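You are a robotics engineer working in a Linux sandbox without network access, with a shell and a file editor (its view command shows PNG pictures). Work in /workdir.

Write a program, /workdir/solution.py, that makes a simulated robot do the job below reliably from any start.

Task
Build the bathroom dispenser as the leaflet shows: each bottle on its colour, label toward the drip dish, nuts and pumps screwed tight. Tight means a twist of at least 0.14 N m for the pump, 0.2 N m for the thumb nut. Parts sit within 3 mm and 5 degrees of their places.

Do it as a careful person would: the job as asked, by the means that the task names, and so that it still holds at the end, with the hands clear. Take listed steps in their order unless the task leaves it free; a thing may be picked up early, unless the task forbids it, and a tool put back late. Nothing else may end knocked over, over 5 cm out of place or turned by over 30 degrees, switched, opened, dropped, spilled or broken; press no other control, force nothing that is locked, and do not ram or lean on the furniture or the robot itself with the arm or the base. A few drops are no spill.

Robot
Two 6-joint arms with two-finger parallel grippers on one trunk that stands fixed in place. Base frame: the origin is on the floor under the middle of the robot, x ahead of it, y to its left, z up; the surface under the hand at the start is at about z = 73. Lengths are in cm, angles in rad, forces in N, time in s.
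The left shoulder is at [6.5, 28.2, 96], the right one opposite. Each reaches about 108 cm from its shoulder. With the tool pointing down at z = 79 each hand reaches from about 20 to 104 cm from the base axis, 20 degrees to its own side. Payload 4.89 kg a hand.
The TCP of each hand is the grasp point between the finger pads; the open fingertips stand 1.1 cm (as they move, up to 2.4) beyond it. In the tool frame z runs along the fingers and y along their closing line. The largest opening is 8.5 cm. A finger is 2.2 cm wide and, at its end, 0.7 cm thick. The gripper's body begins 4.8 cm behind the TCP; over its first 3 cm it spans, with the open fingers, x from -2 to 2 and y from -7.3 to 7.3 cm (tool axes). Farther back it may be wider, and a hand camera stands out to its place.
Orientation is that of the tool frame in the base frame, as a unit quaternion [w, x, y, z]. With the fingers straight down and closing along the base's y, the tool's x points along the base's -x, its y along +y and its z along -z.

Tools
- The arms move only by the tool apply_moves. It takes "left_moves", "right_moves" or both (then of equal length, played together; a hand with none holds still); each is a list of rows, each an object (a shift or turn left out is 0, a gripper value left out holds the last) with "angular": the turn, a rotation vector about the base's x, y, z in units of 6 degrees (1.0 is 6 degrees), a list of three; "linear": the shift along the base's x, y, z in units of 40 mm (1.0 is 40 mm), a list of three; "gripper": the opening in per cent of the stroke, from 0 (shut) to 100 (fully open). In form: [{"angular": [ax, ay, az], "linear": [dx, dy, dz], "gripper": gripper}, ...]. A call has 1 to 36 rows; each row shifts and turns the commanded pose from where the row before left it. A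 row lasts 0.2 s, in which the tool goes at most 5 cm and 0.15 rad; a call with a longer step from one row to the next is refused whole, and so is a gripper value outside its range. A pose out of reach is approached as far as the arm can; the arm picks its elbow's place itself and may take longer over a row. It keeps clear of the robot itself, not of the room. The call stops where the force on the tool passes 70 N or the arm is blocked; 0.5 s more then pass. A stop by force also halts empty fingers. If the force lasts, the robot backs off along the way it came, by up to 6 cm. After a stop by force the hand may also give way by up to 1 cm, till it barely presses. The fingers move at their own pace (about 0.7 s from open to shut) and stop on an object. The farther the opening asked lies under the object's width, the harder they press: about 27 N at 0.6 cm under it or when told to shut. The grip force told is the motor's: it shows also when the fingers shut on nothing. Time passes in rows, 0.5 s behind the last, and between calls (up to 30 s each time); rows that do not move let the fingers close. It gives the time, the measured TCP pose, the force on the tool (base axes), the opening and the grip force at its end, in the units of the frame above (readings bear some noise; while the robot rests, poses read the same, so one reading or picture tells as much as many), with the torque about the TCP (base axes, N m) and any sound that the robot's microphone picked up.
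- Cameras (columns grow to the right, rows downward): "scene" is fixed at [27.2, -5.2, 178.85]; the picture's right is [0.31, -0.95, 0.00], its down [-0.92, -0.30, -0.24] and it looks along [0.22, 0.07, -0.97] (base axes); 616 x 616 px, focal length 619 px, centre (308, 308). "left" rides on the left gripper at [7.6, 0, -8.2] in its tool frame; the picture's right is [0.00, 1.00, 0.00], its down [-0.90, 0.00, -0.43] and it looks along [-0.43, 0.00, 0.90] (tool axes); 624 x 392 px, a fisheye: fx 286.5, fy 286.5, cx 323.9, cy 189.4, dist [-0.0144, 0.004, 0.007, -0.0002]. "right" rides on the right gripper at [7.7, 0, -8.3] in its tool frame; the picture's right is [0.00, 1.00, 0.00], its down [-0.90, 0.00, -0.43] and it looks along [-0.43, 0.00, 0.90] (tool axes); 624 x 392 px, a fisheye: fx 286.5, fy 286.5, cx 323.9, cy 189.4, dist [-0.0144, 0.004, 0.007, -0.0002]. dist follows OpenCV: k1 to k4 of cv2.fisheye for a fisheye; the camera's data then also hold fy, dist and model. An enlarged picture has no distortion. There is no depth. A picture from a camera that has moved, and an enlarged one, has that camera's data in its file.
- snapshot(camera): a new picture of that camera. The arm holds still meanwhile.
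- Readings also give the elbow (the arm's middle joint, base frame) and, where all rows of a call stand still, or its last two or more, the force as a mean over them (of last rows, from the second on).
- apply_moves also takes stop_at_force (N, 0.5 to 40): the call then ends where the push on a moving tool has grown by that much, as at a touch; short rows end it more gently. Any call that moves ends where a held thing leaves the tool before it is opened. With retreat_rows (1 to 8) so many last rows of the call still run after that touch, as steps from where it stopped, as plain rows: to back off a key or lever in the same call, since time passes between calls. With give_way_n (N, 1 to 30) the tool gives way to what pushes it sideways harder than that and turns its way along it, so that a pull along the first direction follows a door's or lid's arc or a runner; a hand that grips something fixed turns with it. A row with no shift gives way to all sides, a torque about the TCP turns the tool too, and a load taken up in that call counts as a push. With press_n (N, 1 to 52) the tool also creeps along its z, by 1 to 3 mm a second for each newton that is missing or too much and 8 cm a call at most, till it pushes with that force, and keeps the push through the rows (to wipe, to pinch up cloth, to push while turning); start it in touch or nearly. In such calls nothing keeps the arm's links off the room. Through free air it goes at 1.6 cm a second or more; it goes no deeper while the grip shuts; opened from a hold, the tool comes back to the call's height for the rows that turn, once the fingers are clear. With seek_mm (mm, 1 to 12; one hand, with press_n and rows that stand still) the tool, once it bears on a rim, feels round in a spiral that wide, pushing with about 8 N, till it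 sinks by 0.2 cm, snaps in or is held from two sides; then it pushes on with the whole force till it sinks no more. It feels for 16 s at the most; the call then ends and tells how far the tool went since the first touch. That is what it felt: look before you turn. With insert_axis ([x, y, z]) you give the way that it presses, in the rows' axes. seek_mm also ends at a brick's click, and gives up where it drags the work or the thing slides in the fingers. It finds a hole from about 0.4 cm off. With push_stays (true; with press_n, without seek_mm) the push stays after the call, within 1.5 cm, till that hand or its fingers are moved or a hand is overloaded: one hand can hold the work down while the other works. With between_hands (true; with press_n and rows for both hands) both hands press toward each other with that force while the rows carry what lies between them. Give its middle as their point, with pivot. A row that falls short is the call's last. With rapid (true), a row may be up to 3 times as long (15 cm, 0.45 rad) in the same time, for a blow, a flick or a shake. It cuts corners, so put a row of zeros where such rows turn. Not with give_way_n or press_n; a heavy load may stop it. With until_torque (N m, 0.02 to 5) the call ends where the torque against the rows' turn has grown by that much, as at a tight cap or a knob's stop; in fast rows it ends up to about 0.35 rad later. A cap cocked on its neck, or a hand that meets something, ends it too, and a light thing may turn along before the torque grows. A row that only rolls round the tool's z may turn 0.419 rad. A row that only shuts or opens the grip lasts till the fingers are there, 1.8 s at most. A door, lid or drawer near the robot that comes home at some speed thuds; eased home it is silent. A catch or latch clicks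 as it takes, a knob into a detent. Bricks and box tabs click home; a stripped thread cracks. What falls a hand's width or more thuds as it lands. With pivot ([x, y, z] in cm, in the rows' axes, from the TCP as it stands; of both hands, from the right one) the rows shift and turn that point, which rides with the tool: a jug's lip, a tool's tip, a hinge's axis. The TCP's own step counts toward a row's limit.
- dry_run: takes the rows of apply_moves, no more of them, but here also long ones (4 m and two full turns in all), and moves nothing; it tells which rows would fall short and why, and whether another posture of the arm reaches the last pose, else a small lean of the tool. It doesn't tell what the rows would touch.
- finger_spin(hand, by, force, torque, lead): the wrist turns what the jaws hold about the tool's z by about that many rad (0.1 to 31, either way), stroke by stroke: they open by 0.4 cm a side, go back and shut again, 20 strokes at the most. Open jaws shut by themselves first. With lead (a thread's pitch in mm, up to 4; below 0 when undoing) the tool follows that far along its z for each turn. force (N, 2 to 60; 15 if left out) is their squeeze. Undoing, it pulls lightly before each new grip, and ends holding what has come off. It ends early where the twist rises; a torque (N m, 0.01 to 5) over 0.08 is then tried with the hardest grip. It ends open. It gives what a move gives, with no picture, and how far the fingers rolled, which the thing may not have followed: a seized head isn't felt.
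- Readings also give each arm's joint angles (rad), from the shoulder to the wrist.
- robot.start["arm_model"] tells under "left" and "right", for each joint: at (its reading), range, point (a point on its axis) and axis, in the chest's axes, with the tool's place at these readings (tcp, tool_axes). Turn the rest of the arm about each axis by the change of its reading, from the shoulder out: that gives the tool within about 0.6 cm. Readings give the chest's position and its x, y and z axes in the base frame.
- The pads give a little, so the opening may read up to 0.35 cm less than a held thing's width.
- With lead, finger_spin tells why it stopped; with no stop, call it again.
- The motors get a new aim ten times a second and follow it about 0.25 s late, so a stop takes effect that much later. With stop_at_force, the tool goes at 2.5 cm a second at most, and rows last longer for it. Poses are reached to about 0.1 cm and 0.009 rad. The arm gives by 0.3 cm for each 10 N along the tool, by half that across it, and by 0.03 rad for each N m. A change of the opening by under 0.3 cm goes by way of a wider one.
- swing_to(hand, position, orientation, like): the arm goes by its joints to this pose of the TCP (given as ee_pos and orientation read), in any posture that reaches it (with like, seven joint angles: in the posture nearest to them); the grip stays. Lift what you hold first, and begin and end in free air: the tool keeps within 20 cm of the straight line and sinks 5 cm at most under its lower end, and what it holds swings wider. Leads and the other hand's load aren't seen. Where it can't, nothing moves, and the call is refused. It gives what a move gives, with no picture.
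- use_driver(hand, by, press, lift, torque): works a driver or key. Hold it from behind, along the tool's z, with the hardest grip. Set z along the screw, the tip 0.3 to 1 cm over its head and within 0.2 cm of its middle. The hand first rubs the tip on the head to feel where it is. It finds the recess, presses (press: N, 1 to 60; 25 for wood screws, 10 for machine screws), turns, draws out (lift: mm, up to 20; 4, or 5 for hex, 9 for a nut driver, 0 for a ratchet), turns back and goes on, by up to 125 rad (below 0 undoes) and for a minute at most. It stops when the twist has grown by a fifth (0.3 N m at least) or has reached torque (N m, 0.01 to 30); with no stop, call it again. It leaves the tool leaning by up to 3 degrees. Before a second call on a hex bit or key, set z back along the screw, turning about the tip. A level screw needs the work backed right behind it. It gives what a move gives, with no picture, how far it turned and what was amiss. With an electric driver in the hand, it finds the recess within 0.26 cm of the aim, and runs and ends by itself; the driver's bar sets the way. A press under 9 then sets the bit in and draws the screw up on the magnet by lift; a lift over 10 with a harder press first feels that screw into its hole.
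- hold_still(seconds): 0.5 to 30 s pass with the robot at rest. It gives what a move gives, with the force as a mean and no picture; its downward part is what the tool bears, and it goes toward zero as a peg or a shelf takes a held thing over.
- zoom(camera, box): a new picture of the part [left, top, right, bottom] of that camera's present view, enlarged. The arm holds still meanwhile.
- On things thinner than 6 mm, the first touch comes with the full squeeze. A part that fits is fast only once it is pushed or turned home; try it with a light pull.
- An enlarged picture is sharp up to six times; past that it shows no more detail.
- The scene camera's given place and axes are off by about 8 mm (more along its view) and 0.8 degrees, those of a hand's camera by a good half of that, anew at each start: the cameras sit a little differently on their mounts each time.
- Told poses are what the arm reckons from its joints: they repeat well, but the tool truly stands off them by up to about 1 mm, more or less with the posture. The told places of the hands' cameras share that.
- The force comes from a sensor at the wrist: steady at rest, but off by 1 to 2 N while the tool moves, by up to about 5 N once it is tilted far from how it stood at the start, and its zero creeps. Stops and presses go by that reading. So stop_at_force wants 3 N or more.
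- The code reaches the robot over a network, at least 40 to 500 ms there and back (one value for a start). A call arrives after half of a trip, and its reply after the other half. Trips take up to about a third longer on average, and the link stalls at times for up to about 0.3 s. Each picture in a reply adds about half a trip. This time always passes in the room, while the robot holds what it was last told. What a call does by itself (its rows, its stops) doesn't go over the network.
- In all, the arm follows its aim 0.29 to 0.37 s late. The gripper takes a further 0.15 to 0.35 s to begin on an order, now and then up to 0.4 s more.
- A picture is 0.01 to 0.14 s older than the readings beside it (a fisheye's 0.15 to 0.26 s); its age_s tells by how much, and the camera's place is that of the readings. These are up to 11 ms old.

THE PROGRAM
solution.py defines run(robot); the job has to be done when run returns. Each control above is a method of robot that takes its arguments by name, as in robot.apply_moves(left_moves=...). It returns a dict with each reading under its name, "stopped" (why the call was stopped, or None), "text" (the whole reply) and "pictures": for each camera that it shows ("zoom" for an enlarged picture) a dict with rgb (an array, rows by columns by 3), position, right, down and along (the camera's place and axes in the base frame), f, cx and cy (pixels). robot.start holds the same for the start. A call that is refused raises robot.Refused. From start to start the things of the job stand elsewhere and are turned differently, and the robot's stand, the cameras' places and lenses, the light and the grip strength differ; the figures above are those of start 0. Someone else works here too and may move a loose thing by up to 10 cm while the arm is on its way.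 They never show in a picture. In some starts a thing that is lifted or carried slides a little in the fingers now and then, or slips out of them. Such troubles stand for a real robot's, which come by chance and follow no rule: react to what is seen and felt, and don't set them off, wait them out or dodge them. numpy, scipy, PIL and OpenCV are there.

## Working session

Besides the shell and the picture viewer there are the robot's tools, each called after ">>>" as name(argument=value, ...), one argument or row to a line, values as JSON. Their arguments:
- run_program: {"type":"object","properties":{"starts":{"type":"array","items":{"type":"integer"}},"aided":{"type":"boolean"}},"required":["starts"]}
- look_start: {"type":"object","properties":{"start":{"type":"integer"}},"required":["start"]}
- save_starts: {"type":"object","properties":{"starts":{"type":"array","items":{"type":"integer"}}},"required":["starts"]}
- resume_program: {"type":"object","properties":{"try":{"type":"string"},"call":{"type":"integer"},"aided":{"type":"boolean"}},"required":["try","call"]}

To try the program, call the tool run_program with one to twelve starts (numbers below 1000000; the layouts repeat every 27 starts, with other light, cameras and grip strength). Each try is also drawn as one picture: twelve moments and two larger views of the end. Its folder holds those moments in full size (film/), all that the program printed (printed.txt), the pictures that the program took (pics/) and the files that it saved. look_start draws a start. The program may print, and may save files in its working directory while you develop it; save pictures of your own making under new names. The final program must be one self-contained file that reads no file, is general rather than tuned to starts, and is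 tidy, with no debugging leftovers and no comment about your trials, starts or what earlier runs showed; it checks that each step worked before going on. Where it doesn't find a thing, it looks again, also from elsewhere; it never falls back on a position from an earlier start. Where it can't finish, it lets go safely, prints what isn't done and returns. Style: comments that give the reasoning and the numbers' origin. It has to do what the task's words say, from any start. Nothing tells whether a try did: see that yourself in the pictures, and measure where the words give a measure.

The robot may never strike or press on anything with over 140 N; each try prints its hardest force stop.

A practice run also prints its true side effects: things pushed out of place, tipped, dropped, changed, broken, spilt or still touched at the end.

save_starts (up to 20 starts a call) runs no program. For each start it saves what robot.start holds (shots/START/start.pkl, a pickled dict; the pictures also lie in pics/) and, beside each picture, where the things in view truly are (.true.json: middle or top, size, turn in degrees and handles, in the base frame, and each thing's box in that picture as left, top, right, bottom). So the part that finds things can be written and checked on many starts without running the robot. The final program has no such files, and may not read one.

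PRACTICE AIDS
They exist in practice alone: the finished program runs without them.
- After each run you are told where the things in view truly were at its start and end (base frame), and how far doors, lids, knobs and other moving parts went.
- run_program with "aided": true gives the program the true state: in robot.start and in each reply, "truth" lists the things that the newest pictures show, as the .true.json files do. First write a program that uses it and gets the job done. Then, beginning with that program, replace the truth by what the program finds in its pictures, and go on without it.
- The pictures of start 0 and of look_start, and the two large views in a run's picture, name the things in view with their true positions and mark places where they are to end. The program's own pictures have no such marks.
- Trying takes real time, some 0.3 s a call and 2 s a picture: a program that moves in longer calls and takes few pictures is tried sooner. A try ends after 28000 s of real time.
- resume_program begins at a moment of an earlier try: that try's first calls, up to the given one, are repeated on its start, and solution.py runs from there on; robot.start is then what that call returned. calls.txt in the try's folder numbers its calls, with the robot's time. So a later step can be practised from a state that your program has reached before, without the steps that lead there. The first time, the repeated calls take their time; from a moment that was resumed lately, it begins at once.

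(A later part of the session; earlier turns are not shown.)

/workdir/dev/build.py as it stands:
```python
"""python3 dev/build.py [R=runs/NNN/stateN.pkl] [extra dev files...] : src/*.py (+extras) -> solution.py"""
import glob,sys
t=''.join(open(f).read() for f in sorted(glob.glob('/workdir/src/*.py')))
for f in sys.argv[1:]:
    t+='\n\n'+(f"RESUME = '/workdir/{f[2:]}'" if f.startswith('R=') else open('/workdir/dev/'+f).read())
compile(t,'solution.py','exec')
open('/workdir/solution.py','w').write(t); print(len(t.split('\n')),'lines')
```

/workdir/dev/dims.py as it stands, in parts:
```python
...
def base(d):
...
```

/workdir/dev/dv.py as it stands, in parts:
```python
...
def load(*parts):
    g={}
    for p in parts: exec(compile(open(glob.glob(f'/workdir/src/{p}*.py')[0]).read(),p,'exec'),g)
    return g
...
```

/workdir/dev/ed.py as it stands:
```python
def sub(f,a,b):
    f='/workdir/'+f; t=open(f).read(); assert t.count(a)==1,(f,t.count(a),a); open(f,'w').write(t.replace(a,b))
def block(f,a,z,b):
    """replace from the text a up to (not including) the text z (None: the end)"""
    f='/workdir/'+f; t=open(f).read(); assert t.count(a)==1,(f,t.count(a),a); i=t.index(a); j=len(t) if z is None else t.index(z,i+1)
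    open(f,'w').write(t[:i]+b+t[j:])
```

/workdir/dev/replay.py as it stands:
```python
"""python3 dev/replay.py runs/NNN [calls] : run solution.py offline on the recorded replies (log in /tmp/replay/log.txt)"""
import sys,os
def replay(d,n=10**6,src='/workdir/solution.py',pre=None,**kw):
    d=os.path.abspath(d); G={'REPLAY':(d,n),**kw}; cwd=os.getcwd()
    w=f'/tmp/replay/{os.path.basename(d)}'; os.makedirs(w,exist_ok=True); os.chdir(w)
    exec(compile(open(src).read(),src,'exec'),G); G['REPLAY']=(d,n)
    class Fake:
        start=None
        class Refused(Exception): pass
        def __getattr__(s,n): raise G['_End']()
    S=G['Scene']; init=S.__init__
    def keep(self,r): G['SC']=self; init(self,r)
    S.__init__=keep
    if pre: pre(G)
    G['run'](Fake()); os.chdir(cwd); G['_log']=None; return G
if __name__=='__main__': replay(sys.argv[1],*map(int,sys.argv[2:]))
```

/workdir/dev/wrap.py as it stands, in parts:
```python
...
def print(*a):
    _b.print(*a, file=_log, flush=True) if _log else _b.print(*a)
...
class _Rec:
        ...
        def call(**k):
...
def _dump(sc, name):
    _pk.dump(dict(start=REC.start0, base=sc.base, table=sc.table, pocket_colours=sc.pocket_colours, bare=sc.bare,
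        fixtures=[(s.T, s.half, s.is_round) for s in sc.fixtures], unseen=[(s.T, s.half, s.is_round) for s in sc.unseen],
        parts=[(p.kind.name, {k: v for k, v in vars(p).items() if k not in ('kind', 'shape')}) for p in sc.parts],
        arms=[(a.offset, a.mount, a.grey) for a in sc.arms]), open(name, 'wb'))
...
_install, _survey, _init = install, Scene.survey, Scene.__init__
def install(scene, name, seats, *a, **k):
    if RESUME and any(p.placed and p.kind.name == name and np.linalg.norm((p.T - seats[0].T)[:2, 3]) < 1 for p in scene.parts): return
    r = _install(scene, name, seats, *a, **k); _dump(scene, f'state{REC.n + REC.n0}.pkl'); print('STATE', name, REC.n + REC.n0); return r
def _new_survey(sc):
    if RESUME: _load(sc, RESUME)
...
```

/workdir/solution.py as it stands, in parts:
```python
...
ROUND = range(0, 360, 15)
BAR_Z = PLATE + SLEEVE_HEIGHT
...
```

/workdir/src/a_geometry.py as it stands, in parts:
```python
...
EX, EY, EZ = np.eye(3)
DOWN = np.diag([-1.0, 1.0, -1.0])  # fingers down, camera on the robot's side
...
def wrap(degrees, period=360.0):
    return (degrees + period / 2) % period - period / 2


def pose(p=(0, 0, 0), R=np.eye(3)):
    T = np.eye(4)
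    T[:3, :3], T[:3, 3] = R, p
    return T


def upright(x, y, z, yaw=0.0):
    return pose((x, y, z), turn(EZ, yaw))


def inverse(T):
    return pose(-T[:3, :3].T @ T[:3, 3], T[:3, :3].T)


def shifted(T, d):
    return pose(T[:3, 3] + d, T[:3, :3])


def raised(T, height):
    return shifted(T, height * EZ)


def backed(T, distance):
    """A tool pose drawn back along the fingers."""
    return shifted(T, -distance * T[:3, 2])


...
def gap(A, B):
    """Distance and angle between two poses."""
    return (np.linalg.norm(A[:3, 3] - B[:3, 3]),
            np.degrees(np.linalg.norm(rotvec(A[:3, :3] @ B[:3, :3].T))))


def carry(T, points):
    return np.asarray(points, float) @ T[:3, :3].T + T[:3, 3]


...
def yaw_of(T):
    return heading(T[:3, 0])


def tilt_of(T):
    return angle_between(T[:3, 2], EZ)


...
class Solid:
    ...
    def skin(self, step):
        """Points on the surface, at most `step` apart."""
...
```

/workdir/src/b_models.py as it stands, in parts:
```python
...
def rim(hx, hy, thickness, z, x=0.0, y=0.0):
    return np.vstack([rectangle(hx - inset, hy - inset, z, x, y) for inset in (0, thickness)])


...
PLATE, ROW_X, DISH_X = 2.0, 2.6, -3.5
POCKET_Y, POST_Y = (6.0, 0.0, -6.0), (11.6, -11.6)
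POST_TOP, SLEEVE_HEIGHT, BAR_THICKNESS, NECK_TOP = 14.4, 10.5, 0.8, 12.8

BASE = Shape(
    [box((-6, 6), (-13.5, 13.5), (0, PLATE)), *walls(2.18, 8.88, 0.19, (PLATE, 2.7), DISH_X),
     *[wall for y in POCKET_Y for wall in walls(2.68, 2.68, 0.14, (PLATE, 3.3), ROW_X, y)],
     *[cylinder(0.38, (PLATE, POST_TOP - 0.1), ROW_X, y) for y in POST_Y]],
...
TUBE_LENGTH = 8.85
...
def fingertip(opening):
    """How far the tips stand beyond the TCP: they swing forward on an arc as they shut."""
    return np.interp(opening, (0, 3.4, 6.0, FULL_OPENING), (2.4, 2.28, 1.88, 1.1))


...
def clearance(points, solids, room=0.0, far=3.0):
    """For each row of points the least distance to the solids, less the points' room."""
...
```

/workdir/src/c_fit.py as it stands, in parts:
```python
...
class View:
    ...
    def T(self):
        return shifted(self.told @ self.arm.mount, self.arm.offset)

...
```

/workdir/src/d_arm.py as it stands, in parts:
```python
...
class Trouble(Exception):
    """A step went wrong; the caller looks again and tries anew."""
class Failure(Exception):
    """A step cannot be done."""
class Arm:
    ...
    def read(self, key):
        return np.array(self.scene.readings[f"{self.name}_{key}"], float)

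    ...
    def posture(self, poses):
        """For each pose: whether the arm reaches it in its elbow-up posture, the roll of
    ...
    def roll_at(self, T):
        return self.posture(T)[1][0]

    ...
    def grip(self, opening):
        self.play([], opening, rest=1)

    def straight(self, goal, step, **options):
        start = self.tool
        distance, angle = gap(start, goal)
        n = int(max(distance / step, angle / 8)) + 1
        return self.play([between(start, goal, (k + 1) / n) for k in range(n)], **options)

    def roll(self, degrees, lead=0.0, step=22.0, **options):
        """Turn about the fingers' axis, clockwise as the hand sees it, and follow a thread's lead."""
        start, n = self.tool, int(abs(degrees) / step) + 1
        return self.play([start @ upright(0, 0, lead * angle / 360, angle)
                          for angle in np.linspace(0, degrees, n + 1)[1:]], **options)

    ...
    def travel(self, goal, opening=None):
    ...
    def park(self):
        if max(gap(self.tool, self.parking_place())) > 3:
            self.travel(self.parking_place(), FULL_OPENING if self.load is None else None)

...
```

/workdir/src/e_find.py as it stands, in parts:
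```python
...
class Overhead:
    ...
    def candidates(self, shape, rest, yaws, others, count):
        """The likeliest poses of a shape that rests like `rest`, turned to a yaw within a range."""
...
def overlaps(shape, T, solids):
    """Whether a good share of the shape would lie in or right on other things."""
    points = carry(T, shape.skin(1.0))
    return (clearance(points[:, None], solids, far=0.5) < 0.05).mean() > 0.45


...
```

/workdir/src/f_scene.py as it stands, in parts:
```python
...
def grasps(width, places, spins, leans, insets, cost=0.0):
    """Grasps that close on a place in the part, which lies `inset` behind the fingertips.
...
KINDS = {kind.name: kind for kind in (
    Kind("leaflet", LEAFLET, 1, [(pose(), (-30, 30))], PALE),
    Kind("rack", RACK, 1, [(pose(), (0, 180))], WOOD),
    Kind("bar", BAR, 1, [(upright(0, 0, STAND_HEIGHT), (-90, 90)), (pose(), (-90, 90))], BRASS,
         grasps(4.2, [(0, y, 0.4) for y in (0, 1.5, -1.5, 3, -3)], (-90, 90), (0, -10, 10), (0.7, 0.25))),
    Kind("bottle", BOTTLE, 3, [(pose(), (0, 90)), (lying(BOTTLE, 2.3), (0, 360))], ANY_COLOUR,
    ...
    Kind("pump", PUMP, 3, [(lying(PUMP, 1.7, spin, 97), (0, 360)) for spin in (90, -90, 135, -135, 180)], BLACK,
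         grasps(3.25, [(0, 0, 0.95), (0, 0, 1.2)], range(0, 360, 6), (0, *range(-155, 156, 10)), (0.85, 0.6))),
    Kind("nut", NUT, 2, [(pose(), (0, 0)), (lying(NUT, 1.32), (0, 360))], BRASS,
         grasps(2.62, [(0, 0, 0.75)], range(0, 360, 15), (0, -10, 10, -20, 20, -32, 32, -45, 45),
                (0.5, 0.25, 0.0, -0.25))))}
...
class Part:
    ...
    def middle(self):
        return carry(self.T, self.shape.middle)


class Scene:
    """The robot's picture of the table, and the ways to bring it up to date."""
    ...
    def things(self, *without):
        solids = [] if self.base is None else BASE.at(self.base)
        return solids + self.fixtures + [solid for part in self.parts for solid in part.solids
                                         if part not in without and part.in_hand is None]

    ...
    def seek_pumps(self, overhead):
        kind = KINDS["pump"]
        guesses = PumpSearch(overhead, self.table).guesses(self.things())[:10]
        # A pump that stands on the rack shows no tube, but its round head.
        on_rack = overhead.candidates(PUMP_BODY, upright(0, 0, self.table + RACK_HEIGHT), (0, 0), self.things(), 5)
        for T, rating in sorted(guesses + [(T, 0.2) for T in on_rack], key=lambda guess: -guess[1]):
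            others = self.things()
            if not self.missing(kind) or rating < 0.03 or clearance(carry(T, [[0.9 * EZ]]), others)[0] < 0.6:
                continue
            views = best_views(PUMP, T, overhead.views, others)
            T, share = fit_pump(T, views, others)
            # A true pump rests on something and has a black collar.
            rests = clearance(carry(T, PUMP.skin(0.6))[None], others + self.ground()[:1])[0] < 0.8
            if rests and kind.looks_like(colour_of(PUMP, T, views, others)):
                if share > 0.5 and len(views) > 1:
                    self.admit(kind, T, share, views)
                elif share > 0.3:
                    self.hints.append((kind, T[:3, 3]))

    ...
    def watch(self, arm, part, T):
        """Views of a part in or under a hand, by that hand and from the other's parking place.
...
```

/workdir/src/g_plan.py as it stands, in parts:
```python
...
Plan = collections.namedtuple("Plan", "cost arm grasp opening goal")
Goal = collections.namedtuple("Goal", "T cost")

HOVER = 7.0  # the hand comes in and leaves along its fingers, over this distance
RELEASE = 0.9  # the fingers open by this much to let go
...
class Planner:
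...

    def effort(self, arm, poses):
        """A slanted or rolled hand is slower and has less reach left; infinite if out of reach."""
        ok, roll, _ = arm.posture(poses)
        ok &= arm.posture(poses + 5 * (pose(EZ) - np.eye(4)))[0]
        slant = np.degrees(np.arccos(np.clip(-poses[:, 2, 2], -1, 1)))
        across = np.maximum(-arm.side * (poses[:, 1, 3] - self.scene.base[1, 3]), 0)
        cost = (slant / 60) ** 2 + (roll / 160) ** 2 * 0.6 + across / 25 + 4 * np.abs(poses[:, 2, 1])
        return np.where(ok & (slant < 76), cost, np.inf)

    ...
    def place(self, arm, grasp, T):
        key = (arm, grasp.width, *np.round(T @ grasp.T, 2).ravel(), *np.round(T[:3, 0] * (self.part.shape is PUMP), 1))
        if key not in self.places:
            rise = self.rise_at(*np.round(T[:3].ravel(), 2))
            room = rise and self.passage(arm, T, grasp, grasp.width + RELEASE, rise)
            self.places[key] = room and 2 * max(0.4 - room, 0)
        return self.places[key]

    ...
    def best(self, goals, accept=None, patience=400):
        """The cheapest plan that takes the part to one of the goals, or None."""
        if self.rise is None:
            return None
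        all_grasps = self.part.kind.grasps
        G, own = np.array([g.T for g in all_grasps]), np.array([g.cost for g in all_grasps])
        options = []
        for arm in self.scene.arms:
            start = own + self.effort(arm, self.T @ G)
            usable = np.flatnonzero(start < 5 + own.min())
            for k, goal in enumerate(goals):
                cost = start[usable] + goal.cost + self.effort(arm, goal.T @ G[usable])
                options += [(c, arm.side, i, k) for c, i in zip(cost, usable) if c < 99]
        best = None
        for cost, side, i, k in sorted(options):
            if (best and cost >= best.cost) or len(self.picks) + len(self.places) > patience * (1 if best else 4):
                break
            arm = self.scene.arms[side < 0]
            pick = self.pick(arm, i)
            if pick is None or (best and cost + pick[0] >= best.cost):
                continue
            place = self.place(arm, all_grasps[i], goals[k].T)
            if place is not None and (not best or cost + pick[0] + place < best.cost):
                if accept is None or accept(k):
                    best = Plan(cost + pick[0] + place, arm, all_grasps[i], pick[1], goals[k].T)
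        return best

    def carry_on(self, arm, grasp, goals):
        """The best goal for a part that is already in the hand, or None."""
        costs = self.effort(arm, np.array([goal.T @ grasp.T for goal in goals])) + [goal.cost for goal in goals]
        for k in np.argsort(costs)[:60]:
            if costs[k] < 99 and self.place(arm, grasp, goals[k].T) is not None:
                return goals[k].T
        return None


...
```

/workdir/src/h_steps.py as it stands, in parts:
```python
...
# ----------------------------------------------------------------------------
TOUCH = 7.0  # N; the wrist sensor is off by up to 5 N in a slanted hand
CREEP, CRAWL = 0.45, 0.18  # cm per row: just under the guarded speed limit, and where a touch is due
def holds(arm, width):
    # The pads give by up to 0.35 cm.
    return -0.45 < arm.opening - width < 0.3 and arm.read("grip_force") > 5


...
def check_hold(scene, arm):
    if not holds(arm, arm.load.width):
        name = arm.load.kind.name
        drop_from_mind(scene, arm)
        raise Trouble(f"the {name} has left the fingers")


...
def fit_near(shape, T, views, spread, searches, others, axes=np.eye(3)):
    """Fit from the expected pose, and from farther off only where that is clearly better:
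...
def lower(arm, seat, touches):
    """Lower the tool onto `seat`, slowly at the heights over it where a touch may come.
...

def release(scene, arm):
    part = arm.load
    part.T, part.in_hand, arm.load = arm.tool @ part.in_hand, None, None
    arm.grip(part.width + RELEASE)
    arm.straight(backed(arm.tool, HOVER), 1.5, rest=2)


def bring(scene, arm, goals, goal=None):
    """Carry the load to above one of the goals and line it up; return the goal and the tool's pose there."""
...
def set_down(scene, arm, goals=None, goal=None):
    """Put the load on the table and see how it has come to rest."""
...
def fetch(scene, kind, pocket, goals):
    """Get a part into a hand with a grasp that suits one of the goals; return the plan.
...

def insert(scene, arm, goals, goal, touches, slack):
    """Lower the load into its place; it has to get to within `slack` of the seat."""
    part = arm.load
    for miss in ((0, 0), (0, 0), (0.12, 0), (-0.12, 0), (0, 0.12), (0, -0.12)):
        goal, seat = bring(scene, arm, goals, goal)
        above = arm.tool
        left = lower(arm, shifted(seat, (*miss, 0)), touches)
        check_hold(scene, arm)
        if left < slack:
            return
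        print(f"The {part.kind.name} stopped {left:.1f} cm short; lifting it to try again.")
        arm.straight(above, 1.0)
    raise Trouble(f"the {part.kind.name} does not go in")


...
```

```bash
cd /workdir
cat > src/i_screw.py <<'E'


# ----------------------------------------------------------------------------
# Screwing
# ----------------------------------------------------------------------------
# Both threads are right-handed. A nut (M8) runs 6 turns from where it rests on its post,
# a pump 1.5 turns from where it rests on its neck, at whatever angle it was put there.
NUT_LEAD, NUT_TURN = 0.125, 6 * 360
PUMP_LEAD, PUMP_TURN = 0.3, 540
# The task's 0.2 and 0.14 N m, plus the thread's own friction and the sensor's noise (0.03 each).
NUT_TORQUE, PUMP_TORQUE = 0.27, 0.23


def twist(arm, degrees, lead=0.0, step=15.0, **options):
    """Turn the load clockwise; return how far it went."""
    before = arm.roll_at(arm.tool)
    arm.roll(degrees, lead, step, **options)
    return arm.roll_at(arm.tool) - before


def held_down(arm):
    """Try the load with a light pull. If it comes up, it stays 0.8 cm higher."""
    start = arm.tool
    if arm.straight(raised(start, 0.8), CRAWL, stop_at_force=5) is None:
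        return False
    arm.straight(start, CRAWL)
    return True


def start_nut(arm):
    """Turn a nut into its thread under a light push; tell whether it has caught."""
    arm.roll(min(20 - arm.roll_at(arm.tool), 0))
    arm.roll(120, NUT_LEAD, 15, press_n=4)
    return held_down(arm)


def tighten(arm, zero, torque, step, most):
    """Turn on in small steps, since the wrist reads a torque well only at rest; return the highest."""
    peak = 0.0
    for _ in range(int(most / step)):
        if peak >= torque or arm.roll_at(arm.tool) > arm.ROLL_LIMIT - step:
            break
        arm.roll(step)
        peak = max(peak, arm.read("torque")[2] - zero)
    return peak


def grip_from_above(scene, arm, part, width, spins, rating):
    """Grip a part that stands on its thread, at the spin whose wrist roll is rated lowest.
    Return the torque that the wrist reads with nothing in the fingers."""
    # The fingertips stay 0.3 cm over the part's lower rim.
    options = np.array([upright(*part.T[:3, 3], yaw_of(part.T) + spin) @ pose((0.3 + fingertip(width)) * EZ, DOWN)
                        for spin in spins])
    ok, rolls, _ = arm.posture(options)
    if not ok.any():
        raise Trouble(f"the {part.kind.name} is out of reach from above")
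    tool = options[np.where(ok, rating(rolls), np.inf).argmin()]
    above = backed(tool, HOVER)
    # Rolling is three times as fast in rows that do nothing else.
    arm.travel(above @ upright(0, 0, 0, np.clip(arm.roll_at(arm.tool), -160, 160) - arm.roll_at(above)), width + 1.4)
    arm.roll(arm.roll_at(above) - arm.roll_at(arm.tool))
    if arm.straight(backed(tool, 5.5), 1.5) or arm.straight(tool, CREEP, stop_at_force=TOUCH):
        arm.straight(above, 1.5)
        raise Trouble(f"the fingers do not get round the {part.kind.name}")
    zero = arm.read("torque")[2]
    arm.grip(0)
    part.in_hand, part.width, arm.load = inverse(arm.tool) @ part.T, width, part
    if not holds(arm, width):
        release(scene, arm)
        raise Trouble(f"the fingers missed the {part.kind.name}")
    return zero


def screw_nut(scene, arm, nut):
    """Run a nut that has caught its thread down onto the bar, and prove it tight."""
    end = scene.base[2, 3] + BAR_Z + BAR_THICKNESS
    grip_from_above(scene, arm, nut, NUT_WIDTH, ROUND, lambda rolls: np.abs(rolls - 60))
    arm.load = nut.in_hand = None
    for _ in range(3):
        reply = arm.call("finger_spin", hand=arm.name, by=np.radians(NUT_TURN) * 0.6, force=15,
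                         torque=NUT_TORQUE, lead=10 * NUT_LEAD)
        if reply["stopped"]:
            break
    nut.T = raised(nut.T, end - nut.T[2, 3])
    arm.straight(backed(arm.tool, HOVER), 1.5)
    zero = grip_from_above(scene, arm, nut, NUT_WIDTH, ROUND, lambda rolls: np.abs(rolls - 60))
    torque = tighten(arm, zero, NUT_TORQUE, 1.5, 30)
    release(scene, arm)
    print(f"The nut holds {torque:.2f} N m.")
    # A weak grip slips on the knurl a little short of the aim.
    if torque < NUT_TORQUE - 0.04:
        raise Trouble("the nut is not tight")


def screw_pump(scene, arm, pump):
    """Seat a pump with its spout away from the dish, so that it ends facing it, and screw it tight."""
    # The spout has to pass between the fingers, within 25 degrees of their middle.
    spins = [side + off for side in (0, 180) for off in range(-25, 26, 5)]
    ahead = wrap(yaw_of(pump.T) - yaw_of(scene.base))
    turns = np.array([ahead - 360, ahead, ahead + 360])

    def after_turning(rolls):
        ends = np.reshape(rolls, (-1, 1)) + turns
        return np.where((ends > -arm.ROLL_LIMIT) & (ends < 100), ends, 999).min(1)

    zero = grip_from_above(scene, arm, pump, PUMP_WIDTH, spins, after_turning)
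    seat, turned = arm.tool, 0.0
    if not held_down(arm):
        arm.roll(np.clip(after_turning(arm.roll_at(arm.tool))[0], -arm.ROLL_LIMIT, 100) - arm.roll_at(arm.tool))
        lower(arm, pose(seat[:3, 3], arm.tool[:3, :3]), ())
    torque = 0.0
    while torque < PUMP_TORQUE and turned < 2.5 * PUMP_TURN:
        if arm.roll_at(arm.tool) > arm.ROLL_LIMIT - 15:
            release(scene, arm, 1.4)
            zero = grip_from_above(scene, arm, pump, PUMP_WIDTH, spins, lambda rolls: rolls)
        # The torque begins to rise some 25 degrees before the thread's end.
        free = PUMP_TURN - 30 - turned
        wanted = min(arm.ROLL_LIMIT - 2 - arm.roll_at(arm.tool), free if free > -60 else 90)
        if wanted > 3:
            went = twist(arm, wanted, PUMP_LEAD, 12, until_torque=0.08)
            turned += went
            if went > wanted - 2:
                continue
        before = arm.roll_at(arm.tool)
        torque = tighten(arm, zero, PUMP_TORQUE, 3.0, 45)
        turned += arm.roll_at(arm.tool) - before
    release(scene, arm, 1.4)
    print(f"The pump holds {torque:.2f} N m after {turned:.0f} degrees.")
    if torque < PUMP_TORQUE:
        raise Trouble("the pump does not get tight")
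E
cat > src/z_run.py <<'E'


# ----------------------------------------------------------------------------
# The job, in the leaflet's order
# ----------------------------------------------------------------------------
def put_dish(scene):
    install(scene, "dish", seats_at(scene, DISH_X, 0, PLATE, (0, 180)), [0.7])


def put_bottles(scene):
    for pocket in (2, 1, 0):
        install(scene, "bottle", seats_at(scene, ROW_X, POCKET_Y[pocket], PLATE), [1.3, 0.7], pocket)


def put_sleeves(scene):
    for y in POST_Y:
        install(scene, "sleeve", seats_at(scene, ROW_X, y, PLATE, ROUND), [POST_TOP - PLATE])


def put_bar(scene):
    install(scene, "bar", seats_at(scene, ROW_X, 0, BAR_Z, (0, 180)), [POST_TOP - BAR_Z, PLATE + NECK_TOP - BAR_Z])


def put_nuts(scene):
    for y in POST_Y:
        # A nut has to be turned at once to stay on its post, so the hand must stand upright.
        seats = seats_at(scene, ROW_X, y, BAR_Z + BAR_THICKNESS + NUT_LEAD * NUT_TURN / 360, ROUND, slant=8)
        arm, nut = install(scene, "nut", seats, [0.35], caught=start_nut)
        persist(screw_nut, scene, arm, nut)


def put_pumps(scene):
    # From the left on: the pumps lie to the right, so the slanted hand comes in over bare necks.
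    for y in POCKET_Y:
        seats = seats_at(scene, ROW_X, y, PLATE + NECK_TOP - NECK_OVERLAP, ROUND)
        arm, pump = install(scene, "pump", seats, [NECK_OVERLAP + TUBE_LENGTH, NECK_OVERLAP])
        persist(screw_pump, scene, arm, pump)


def clear_hands(scene):
    for arm in scene.arms:
        try:
            if arm.load is not None and arm.load.placed:
                release(scene, arm)
            elif arm.load is not None:
                persist(lay_down, scene, arm)
            arm.park()
        except (Trouble, Failure) as trouble:
            print(f"The {arm.name} hand is not clear, since {trouble}.")


def run(robot):
    scene = Scene(robot)
    steps = [("finding the parts", functools.partial(persist, Scene.survey)), ("the drip dish", put_dish),
             ("the bottles", put_bottles), ("the sleeves", put_sleeves), ("the lock bar", put_bar),
             ("the thumb nuts", put_nuts), ("the pumps", put_pumps)]
    try:
        while steps:
            steps[0][1](scene)
            steps.pop(0)
        print("The dispenser is built.")
    except Failure as failure:
        print(f"Not done, since {failure}: {', '.join(name for name, _ in steps)}.")
    finally:
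        clear_hands(scene)
E
cat > /tmp/e.py <<'E'
import sys; sys.path.insert(0,'/workdir/dev')
from ed import *
sub('src/b_models.py',"POST_TOP, SLEEVE_HEIGHT, BAR_THICKNESS, NECK_TOP = 14.4, 10.5, 0.8, 12.8\n",
"POST_TOP, SLEEVE_HEIGHT, BAR_THICKNESS, NECK_TOP = 14.4, 10.5, 0.8, 12.8\nBAR_Z = PLATE + SLEEVE_HEIGHT\nNECK_OVERLAP = 0.9  # a pump's collar goes this far over the neck before it rests on the thread\nNUT_WIDTH, PUMP_WIDTH = 2.65, 3.25\n")
sub('src/f_scene.py',"grasps(3.25, [","grasps(PUMP_WIDTH, [")
sub('src/f_scene.py',"grasps(2.62, [","grasps(NUT_WIDTH, [")
sub('src/g_plan.py','Goal = collections.namedtuple("Goal", "T cost")','Goal = collections.namedtuple("Goal", "T cost slant", defaults=(0.0, 76.0))  # slant: the most for the hand')
sub('src/g_plan.py','def effort(self, arm, poses):','def effort(self, arm, poses, most=76.0):')
sub('src/g_plan.py','(slant < 76)','(slant < most)')
sub('src/g_plan.py','self.effort(arm, goal.T @ G[usable])','self.effort(arm, goal.T @ G[usable], goal.slant)')
sub('src/g_plan.py',"        costs = self.effort(arm, np.array([goal.T @ grasp.T for goal in goals])) + [goal.cost for goal in goals]\n",
"        poses = np.array([goal.T @ grasp.T for goal in goals])\n        costs = self.effort(arm, poses, goals[0].slant + 5) + [goal.cost for goal in goals]\n")
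sub('src/h_steps.py','''def release(scene, arm):
    part = arm.load
    part.T, part.in_hand, arm.load = arm.tool @ part.in_hand, None, None
    arm.grip(part.width + RELEASE)
''','''def release(scene, arm, play=RELEASE):
    part = arm.load
    part.T, part.in_hand, arm.load = arm.tool @ part.in_hand, None, None
    arm.grip(part.width + play)
''')
block('src/h_steps.py','def insert(',None,'''def insert(scene, arm, goals, goal, touches, caught):
    """Lower the load into its place. If it stops short, measure anew and feel round a little."""
    part = arm.load
    for miss in ((0, 0), (0, 0), (0.12, 0), (-0.12, 0), (0, 0.12), (0, -0.12)):
        goal, seat = bring(scene, arm, goals, goal)
        above = arm.tool
        left = lower(arm, shifted(seat, (*miss, 0)), touches)
        check_hold(scene, arm)
        # Heights are known to about 0.15 cm, and the lowest thing to stop on is 0.35 cm high.
        if left < 0.3 and (caught is None or caught(arm)):
            return
        print(f"The {part.kind.name} did not go home ({left:.1f} cm short); lifting it to try again.")
        arm.straight(raised(arm.tool, above[2, 3] - arm.tool[2, 3]), 1.0)
    raise Trouble(f"the {part.kind.name} does not go in")


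def sits(scene, arm, part, seats):
    """Look whether a part that was just let go sits at one of the seats; note its pose."""
    seat = min((seat.T for seat in seats), key=lambda T: gap(T, part.T)[1])
    is_round = len(seats) == len(ROUND)
    if is_round:
        seat = upright(*seat[:3, 3], yaw_of(part.T))
    part.T, share = fit_near(part.shape, seat, scene.watch(arm, part, seat), (0.3, 0.3, 2, 0.2, 0.2, 0.1),
                             [(0, 0, 3, 0.25, 0.25, 0), (4, 4, 0, 0.2, 0.2, 1.0)], scene.things(part))
    off = (part.T - seat)[:3, 3]
    distance, angle = np.hypot(*off[:2]), tilt_of(part.T) if is_round else gap(part.T, seat)[1]
    print(f"The {part.kind.name} sits {10 * distance:.1f} mm and {angle:.1f} degrees off its place.")
    # The task allows 3 mm and 5 degrees; the measure itself is good to about 0.5 mm.
    if share < 0.35 or distance > 0.26 or abs(off[2]) > 0.3 or angle > 4.0:
        return False
    part.T = upright(*part.T[:2, 3], seat[2, 3], yaw_of(part.T))
    return True


def persist(step, *arguments, tries=4):
    """Do a step, and again if it runs into trouble."""
    for left in reversed(range(tries)):
        try:
            return step(*arguments)
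        except Trouble as trouble:
            if not left:
                raise Failure(trouble)
            print(f"! Trying again, since {trouble}.")


def lay_down(scene, arm):
    if arm.load is not None:
        check_hold(scene, arm)
        set_down(scene, arm)


def install(scene, name, seats, touches, pocket=None, caught=None):
    """Fetch a part and put it on one of its seats, till the pictures confirm it; return arm and part.

    `touches` are the heights over the seat at which it enters something. `caught` starts a thread.
    """
    def attempt():
        for arm in scene.arms:
            lay_down(scene, arm)
        plan = fetch(scene, KINDS[name], pocket, seats)
        arm, part = plan.arm, plan.arm.load
        insert(scene, arm, seats, plan.goal, touches, caught)
        release(scene, arm)
        if not sits(scene, arm, part, seats) and not caught:
            raise Trouble(f"the {name} does not sit right")
        part.placed = True
        return arm, part

    return persist(attempt, tries=10)


def seats_at(scene, x, y, z, yaws=(0,), **limits):
    return [Goal(scene.base @ upright(x, y, z, yaw), **limits) for yaw in yaws]
''')
sub('src/h_steps.py',"TOUCH = 7.0","ROUND = range(0, 360, 15)  # the yaws that are tried for a round part\nTOUCH = 7.0")
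sub('dev/wrap.py',"for p in scene.parts): return\n    r = _install(scene, name, seats, *a, **k); _dump(scene, f'state{REC.n + REC.n0}.pkl'); print('STATE', name, REC.n + REC.n0); return r\n",
'''for p in scene.parts): return None, None
    r = _install(scene, name, seats, *a, **k)
    if name not in ('nut', 'pump'): _state(scene, name)
    return r
def _state(scene, name): _dump(scene, f'state{REC.n + REC.n0}.pkl'); print('STATE', name, REC.n + REC.n0)
def _screwing(f):
    def g(scene, arm, part):
        if part: f(scene, arm, part); _state(scene, part.kind.name)
    return g
screw_nut, screw_pump = _screwing(screw_nut), _screwing(screw_pump)
''')
E
python3 /tmp/e.py; python3 - <<'E'
import pickle
rs=[]
with open('/workdir/runs/019_start2/rec.pkl','rb') as f:
    pickle.load(f)
    try:
        while 1: rs.append(pickle.load(f))
    except EOFError: pass
for n,k,r in rs:
    if n=='finger_spin': print({a:b for a,b in r.items() if not a.startswith(('left','right','chest','text','truth','pictures'))})
E
python3 dev/build.py wrap.py
```

```text
{'stopped': None, 'clock': 477.4, 'fingers rolled': 6.283, 'strokes': 3}
{'stopped': None, 'clock': 508.8, 'fingers rolled': 6.283, 'strokes': 3}
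{'stopped': None, 'clock': 539.7, 'fingers rolled': 6.283, 'strokes': 3}
{'stopped': None, 'clock': 571.1, 'fingers rolled': 6.283, 'strokes': 3}
{'stopped': None, 'clock': 602.4, 'fingers rolled': 6.283, 'strokes': 3}
{'stopped': 'the twist at the wrist rose to the torque asked for', 'clock': 639.3, 'fingers rolled': 3.84, 'strokes': 4}
2168 lines
```

```bash
cd /workdir && cat > /tmp/t5.py <<'E'
import sys; sys.path.insert(0,'/workdir/dev')
from replay import replay
import numpy as np
def pre(G):
    S=G['Scene']; f=S.seek_pumps
    def g(self,ov):
        rest=G['upright'](0,0,self.table+G['RACK_HEIGHT'])
        print('with', [T[:3,3].round(1) for T in ov.candidates(G['PUMP_BODY'],rest,(0,0),self.things(),5)])
        print('free', [T[:3,3].round(1) for T in ov.candidates(G['PUMP_BODY'],rest,(0,0),[],8)])
        T=G['upright'](69.9,-19.5,self.table+9.4); pts=G['carry'](T,G['PUMP_BODY'].skin(1.0))
        print((G['clearance'](pts[:,None],self.things(),far=.5)<.05).mean(), G['clearance'](G['carry'](T,[[.9*G['EZ']]]),self.things()))
        raise G['_End']()
    S.seek_pumps=g
G=replay('runs/016_start22',54,pre=pre)
E
python3 /tmp/t5.py | cut -c1-400
```

```text
with [array([ 77. , -22.1,  82.5]), array([58.8, 56.7, 82.5]), array([ 74. , -33.3,  82.5]), array([66.4, 47.1, 82.5]), array([72.8, 40.5, 82.5])]
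free [array([72.8, 46.7, 82.5]), array([ 77. , -22.1,  82.5]), array([ 70. , -19.5,  82.5]), array([82.4, 13.5, 82.5]), array([60.8, 42.3, 82.5]), array([58.8, 56.7, 82.5]), array([ 74. , -33.3,  82.5]), array([66.4, 47.1, 82.5])]
0.5347593582887701 [0.88]
real 13 cpu 18
```

```bash
cd /workdir && cat > /tmp/e.py <<'E'
import sys; sys.path.insert(0,'/workdir/dev')
from ed import *
sub('src/e_find.py','''    points = carry(T, shape.skin(1.0))
    return (clearance''','''    points = shape.skin(1.0)
    points = carry(T, points[points[:, 2] > -0.1])  # a pump's tube may well be inside its rack
    return (clearance''')
sub('src/f_scene.py',"(0, 0), self.things(), 5)\n","(0, 0), self.things(), 15)\n        on_rack = [T for T in on_rack if clearance(T[None, None, :3, 3], self.things())[0] < 1.5][:5]\n")
E
python3 /tmp/e.py; python3 dev/build.py wrap.py; python3 dev/replay.py runs/016_start22 44 >/dev/null; grep STATE /tmp/replay/016_start22/log.txt
```

```text
2170 lines
STATE survey 43 {}
```

>>> run_program(
  starts=[0,1,5,8],
  aided=true,
)

```text
start 0: the program ran to its end; ended at 1272 s after 464 calls; force stops 0; side effects: none; picture: runs/022_start0/film.png
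truly, at the start (base frame, cm): shampoo bottle middle [54.9, 32.6, 79.4], turned -21.0 degrees; conditioner bottle middle [68.4, 6.9, 79.4], turned 16.0 degrees; shower gel bottle middle [43.1, 34.4, 79.4], turned -117.0 degrees; teak sleeve middle [60.0, -14.5, 79.0], turned 90.0 degrees; teak sleeve middle [66.9, -14.5, 79.0], turned 90.0 degrees; drip dish middle [53.1, 25.1, 73.9], turned 178.0 degrees; lock bar middle [42.0, 6.0, 74.6], turned -90.0 degrees; thumb nut middle [41.3, -15.5, 74.0], turned -67.0 degrees; thumb nut middle [57.6, -19.7, 74.0], turned 17.0 degrees; pump middle [68.8, -21.5, 74.4], turned 16.0 degrees; pump middle [72.5, -23.2, 75.1], turned 113.0 degrees; pump middle [67.9, -5.8, 75.1], turned -148.0 degrees; flask handle middle [53.5, 53.8, 78.8], turned -90.0 degrees; block battery middle [58.5, -41.5, 73.9], turned -90.0 degrees; fuse middle [67.5, -41.5, 74.1], turned -90.0 degrees; dispenser base middle [56.0, 6.0, 80.2], turned -90.0 degrees
truly, at the end (base frame, cm): shampoo bottle middle [58.6, 12.0, 81.4], turned -91.0 degrees; conditioner bottle middle [58.6, 6.0, 81.4], turned -91.0 degrees; shower gel bottle middle [58.6, 0.0, 81.4], turned -89.0 degrees; teak sleeve middle [58.6, -5.7, 80.2], turned 117.0 degrees; teak sleeve middle [58.6, 17.6, 80.2], turned 121.0 degrees; drip dish middle [52.5, 6.0, 75.9], turned 90.0 degrees; lock bar middle [58.5, 5.9, 85.9], turned -90.0 degrees; thumb nut middle [58.6, 17.6, 87.3], turned -21.0 degrees; thumb nut middle [58.6, -5.6, 87.3], turned -62.0 degrees; pump middle [68.8, -21.4, 74.4], turned 16.0 degrees; pump middle [58.7, 5.1, 84.2], turned 7.0 degrees; pump middle [58.9, 12.8, 84.2], turned 156.0 degrees; flask handle middle [53.5, 53.8, 78.8], turned -90.0 degrees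; steel lid middle [43.0, 54.5, 75.3], turned -90.0 degrees; block battery middle [58.5, -41.5, 73.9], turned -90.0 degrees; fuse middle [67.5, -41.5, 74.1], turned -90.0 degrees
real 1848 cpu 115
! Trying again, since the right arm did not arrive (stopped in row 14 (right hand): the he
! Trying again, since the nut has left the fingers.
Not done, since there is no way to take hold of the pump: the pumps.

start 1: the program ran to its end; ended at 1246 s after 467 calls; force stops 0; side effects: none; picture: runs/022_start1/film.png
truly, at the start (base frame, cm): shampoo bottle middle [76.1, 28.7, 79.4], turned 21.0 degrees; conditioner bottle middle [60.1, 23.4, 79.4], turned 3.0 degrees; shower gel bottle middle [48.9, 21.2, 79.4], turned -37.0 degrees; teak sleeve middle [65.0, -19.5, 79.0], turned 90.0 degrees; teak sleeve middle [72.0, -19.5, 79.0], turned 90.0 degrees; drip dish middle [76.6, 5.4, 73.9], turned -94.0 degrees; lock bar middle [47.0, 1.0, 74.6], turned -90.0 degrees; thumb nut middle [44.0, -32.4, 74.0], turned -75.0 degrees; thumb nut middle [39.2, 10.4, 74.0], turned 63.0 degrees; pump middle [70.2, -44.1, 79.2], turned 92.0 degrees; pump middle [80.5, -7.9, 75.2], turned -158.0 degrees; pump middle [79.4, -27.3, 74.4], turned -169.0 degrees; block battery middle [63.5, -46.5, 73.9], turned -90.0 degrees; fuse middle [72.9, -44.7, 74.1], turned -96.0 degrees; teak surround middle [68.5, -58.8, 74.3], turned 0.0 degrees; dispenser base middle [61.0, 1.0, 80.2], turned -90.0 degrees
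truly, at the end (base frame, cm): shampoo bottle middle [63.6, 7.0, 81.4], turned -92.0 degrees; conditioner bottle middle [63.6, 1.0, 81.4], turned -91.0 degrees; shower gel bottle middle [63.6, -4.9, 81.4], turned -90.0 degrees; teak sleeve middle [63.5, -10.6, 80.2], turned 119.0 degrees; teak sleeve middle [63.6, 12.6, 80.2], turned 132.0 degrees; drip dish middle [57.5, 1.0, 75.9], turned -90.0 degrees; lock bar middle [63.6, 1.0, 85.9], turned -90.0 degrees; thumb nut middle [63.6, -10.6, 87.3], turned -78.0 degrees; thumb nut middle [63.6, 12.6, 87.3], turned 65.0 degrees; pump middle [46.5, -44.8, 75.1], turned -11.0 degrees; pump middle [64.4, 1.0, 84.2], turned 91.0 degrees; pump middle [63.2, 7.8, 84.2], turned -153.0 degrees; flask handle middle [58.5, 48.8, 78.8], turned -90.0 degrees; steel lid middle [48.0, 49.5, 75.3], turned -90.0 degrees; block battery middle [63.5, -46.5, 73.9], turned -90.0 degrees; fuse middle [72.9, -44.7, 74.1], turned -97.0 degrees
real 1750 cpu 128
! Trying again, since the right arm did not arrive (None).
! Trying again, since the right arm did not arrive (None).
! Trying again, since the right arm did not arrive (None).
Not done, since the right arm did not arrive (None): the pumps.

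start 5: the program ran to its end; ended at 1215 s after 471 calls; force stops 0; side effects: none; picture: runs/022_start5/film.png
truly, at the start (base frame, cm): shampoo bottle middle [76.3, 32.3, 79.4], turned -154.0 degrees; conditioner bottle middle [74.7, -8.6, 79.4], turned -108.0 degrees; shower gel bottle middle [60.3, 25.1, 79.4], turned -19.0 degrees; teak sleeve middle [65.0, -24.5, 79.0], turned 90.0 degrees; teak sleeve middle [72.0, -24.5, 79.0], turned 90.0 degrees; drip dish middle [72.9, 10.7, 73.9], turned -83.0 degrees; lock bar middle [47.0, -4.0, 74.6], turned -90.0 degrees; thumb nut middle [83.2, -27.1, 74.0], turned -65.0 degrees; thumb nut middle [56.1, -24.9, 74.0], turned -108.0 degrees; pump middle [44.1, -22.9, 75.6], turned -10.0 degrees; pump middle [50.5, -36.5, 80.2], turned -111.0 degrees; pump middle [80.6, -37.6, 76.3], turned -50.0 degrees; dispenser base middle [61.0, -4.0, 80.2], turned -90.0 degrees; flask handle middle [58.5, 43.8, 78.8], turned -90.0 degrees; block battery middle [63.5, -51.5, 73.9], turned -90.0 degrees; fuse middle [72.5, -51.5, 74.1], turned -90.0 degrees
truly, at the end (base frame, cm): shampoo bottle middle [63.6, 2.0, 81.4], turned -92.0 degrees; conditioner bottle middle [63.5, -4.0, 81.4], turned -92.0 degrees; shower gel bottle middle [63.5, -10.0, 81.4], turned -92.0 degrees; teak sleeve middle [63.6, 7.6, 80.2], turned 137.0 degrees; teak sleeve middle [63.5, -15.6, 80.2], turned 139.0 degrees; drip dish middle [57.4, -3.9, 75.9], turned -90.0 degrees; lock bar middle [63.5, -4.0, 85.9], turned -90.0 degrees; thumb nut middle [63.6, 7.6, 87.3], turned -69.0 degrees; thumb nut middle [63.5, -15.6, 87.3], turned -64.0 degrees; pump middle [62.7, -3.8, 84.2], turned -101.0 degrees; pump middle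 [64.4, 2.1, 84.2], turned 96.0 degrees; pump middle [63.4, -10.9, 84.2], turned -9.0 degrees; flask handle middle [58.5, 43.8, 78.8], turned -90.0 degrees; steel lid middle [48.0, 44.5, 75.3], turned -90.0 degrees; block battery middle [63.5, -51.5, 73.9], turned -90.0 degrees; fuse middle [72.5, -51.5, 74.1], turned -90.0 degrees
real 1728 cpu 85
! Trying again, since the bar has left the fingers.
! Trying again, since the pump is not where it was.

start 8: the program ran to its end; ended at 982 s after 349 calls; force stops 0; side effects: none; picture: runs/022_start8/film.png
truly, at the start (base frame, cm): shampoo bottle middle [83.6, 25.2, 79.4], turned -19.0 degrees; conditioner bottle middle [69.0, 38.6, 79.4], turned 71.0 degrees; shower gel bottle middle [62.0, 30.1, 79.4], turned -19.0 degrees; teak sleeve middle [75.0, -9.5, 79.0], turned 90.0 degrees; teak sleeve middle [82.0, -9.5, 79.0], turned 90.0 degrees; drip dish middle [90.9, 43.4, 73.9], turned -138.0 degrees; lock bar middle [57.0, 11.0, 74.6], turned -90.0 degrees; thumb nut middle [96.9, -15.1, 74.0], turned 53.0 degrees; thumb nut middle [90.6, -17.3, 74.0], turned 87.0 degrees; pump middle [78.1, -23.9, 74.4], turned -88.0 degrees; pump middle [84.5, 5.0, 75.1], turned 74.0 degrees; pump middle [68.6, -16.0, 80.2], turned 156.0 degrees; block battery middle [73.5, -36.5, 73.9], turned -90.0 degrees; fuse middle [82.5, -36.5, 74.1], turned -90.0 degrees; teak surround middle [78.5, -48.8, 74.3], turned 0.0 degrees; dispenser base middle [71.0, 11.0, 80.2], turned -90.0 degrees
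truly, at the end (base frame, cm): shampoo bottle middle [73.6, 17.1, 81.4], turned 0.0 degrees; conditioner bottle middle [73.5, 11.0, 81.4], turned -90.0 degrees; shower gel bottle middle [73.6, 5.0, 81.4], turned -90.0 degrees; teak sleeve middle [73.6, 22.7, 80.2], turned 61.0 degrees; teak sleeve middle [73.6, -0.5, 80.2], turned 117.0 degrees; drip dish middle [67.5, 11.1, 75.9], turned 90.0 degrees; lock bar middle [73.6, 11.0, 85.9], turned -90.0 degrees; thumb nut middle [73.6, 22.6, 87.3], turned 70.0 degrees; thumb nut middle [73.6, -0.6, 87.3], turned 127.0 degrees; pump middle [78.1, -23.9, 74.4], turned -88.0 degrees; pump middle [84.5, 5.0, 75.1], turned 74.0 degrees; pump middle [72.8, 16.8, 84.7], turned -71.0 degrees; flask handle middle [68.5, 58.8, 78.8], turned -90.0 degrees; steel lid middle [58.0, 59.5, 75.3], turned -90.0 degrees; block battery middle [73.5, -36.5, 73.9], turned -90.0 degrees; fuse middle [82.5, -36.5, 74.1], turned -90.0 degrees
real 1383 cpu 79
! Trying again, since the right arm has no clear way.
! Trying again, since the right arm has no clear way.
! Trying again, since the right arm has no clear way.
Not done, since the right arm has no clear way: the pumps.
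```

```bash
cd /workdir && ls && wc -l src/*.py && ls runs | tail -20
```

```text
dev
pics
runs
shots
solution.py
src
start0
  226 src/a_geometry.py
  134 src/b_models.py
  194 src/c_fit.py
  240 src/d_arm.py
  281 src/e_find.py
  383 src/f_scene.py
  161 src/g_plan.py
  258 src/h_steps.py
  130 src/i_screw.py
   65 src/z_run.py
 2072 total
# NOTES (dev only)
Leaflet: 1 base 2 dish 3 bottles 4 sleeves 5 bar 6 nuts 7 pumps; top view shows spouts toward the dish. Pockets left->right: green, cream, orange.
27 layouts saved in shots/N (dev/m.py prints truth). Base at x 56..71,y -9..16; bar (-14,0), sleeves (+4/+11,-20.5), rack (-1,-30.5), leaflet ~(+32,-4), flask handle (-2.5,+47.8). Table z=73.
Pumps lie (head down 10 deg), or hang upright on rack edge (5,7,8,15,16,20,22,24,26), or are in the table gap (1: tilt150, 5: tilt127). Scene camera varies a lot -> use hand cameras.
apply_moves returns no pictures; zoom = 624x624 pinhole with same axes as camera. Hand camera error up to 1.2 cm along view -> self-calibrate on base (gives 0.2 mm consistency).
Dims: base 12x27x2, pockets x=2.6 pitch 6 outer 2.68 inner 2.54 top 3.3, patch 2.0; dish frame x=-3.5 outer 2.18x8.88 w .19 top 2.7; posts (2.6,+-11.6) r .38 top 14.4
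bottle half 2.3 shoulder 10.4 neck r1.2 top 12.8 ri .87; label on truth -y face. pump: collar r1.62 z0..1.8, stem .45, head r1.18 z3.2..4.4, spout z4.05 len3.35, tip -8.85 r.26
nut r1.3 h1.4, r2 1.04, r3 .9 at 1.75; sleeve r.875 ri.56 h10.5; board 12x4x.75; rack 22x4x9.4 holes r.4 pitch 7.5; bar holes R1.35 r.47
Gripper: tip 1.1 open, 2.25 at 3.4cm, 2.4 shut; pad 3.75 long; finger outer = op/2+1.25; knuckle +-7.3 open(z-3.3..-9.2), 6.6 at 3.4, 6.1 shut; box x-5.3 z-7.8..-12.2; camera x6.3..9.7 z-7.9..-11.6
011_start0
012_start0
013_start0
014_start0
015_start0
015_start1
015_start8
016_start1
016_start22
017_start0
017_start2
018_start0
018_start2
019_start2
020_start2
021_start2
022_start0
022_start1
022_start5
022_start8
```

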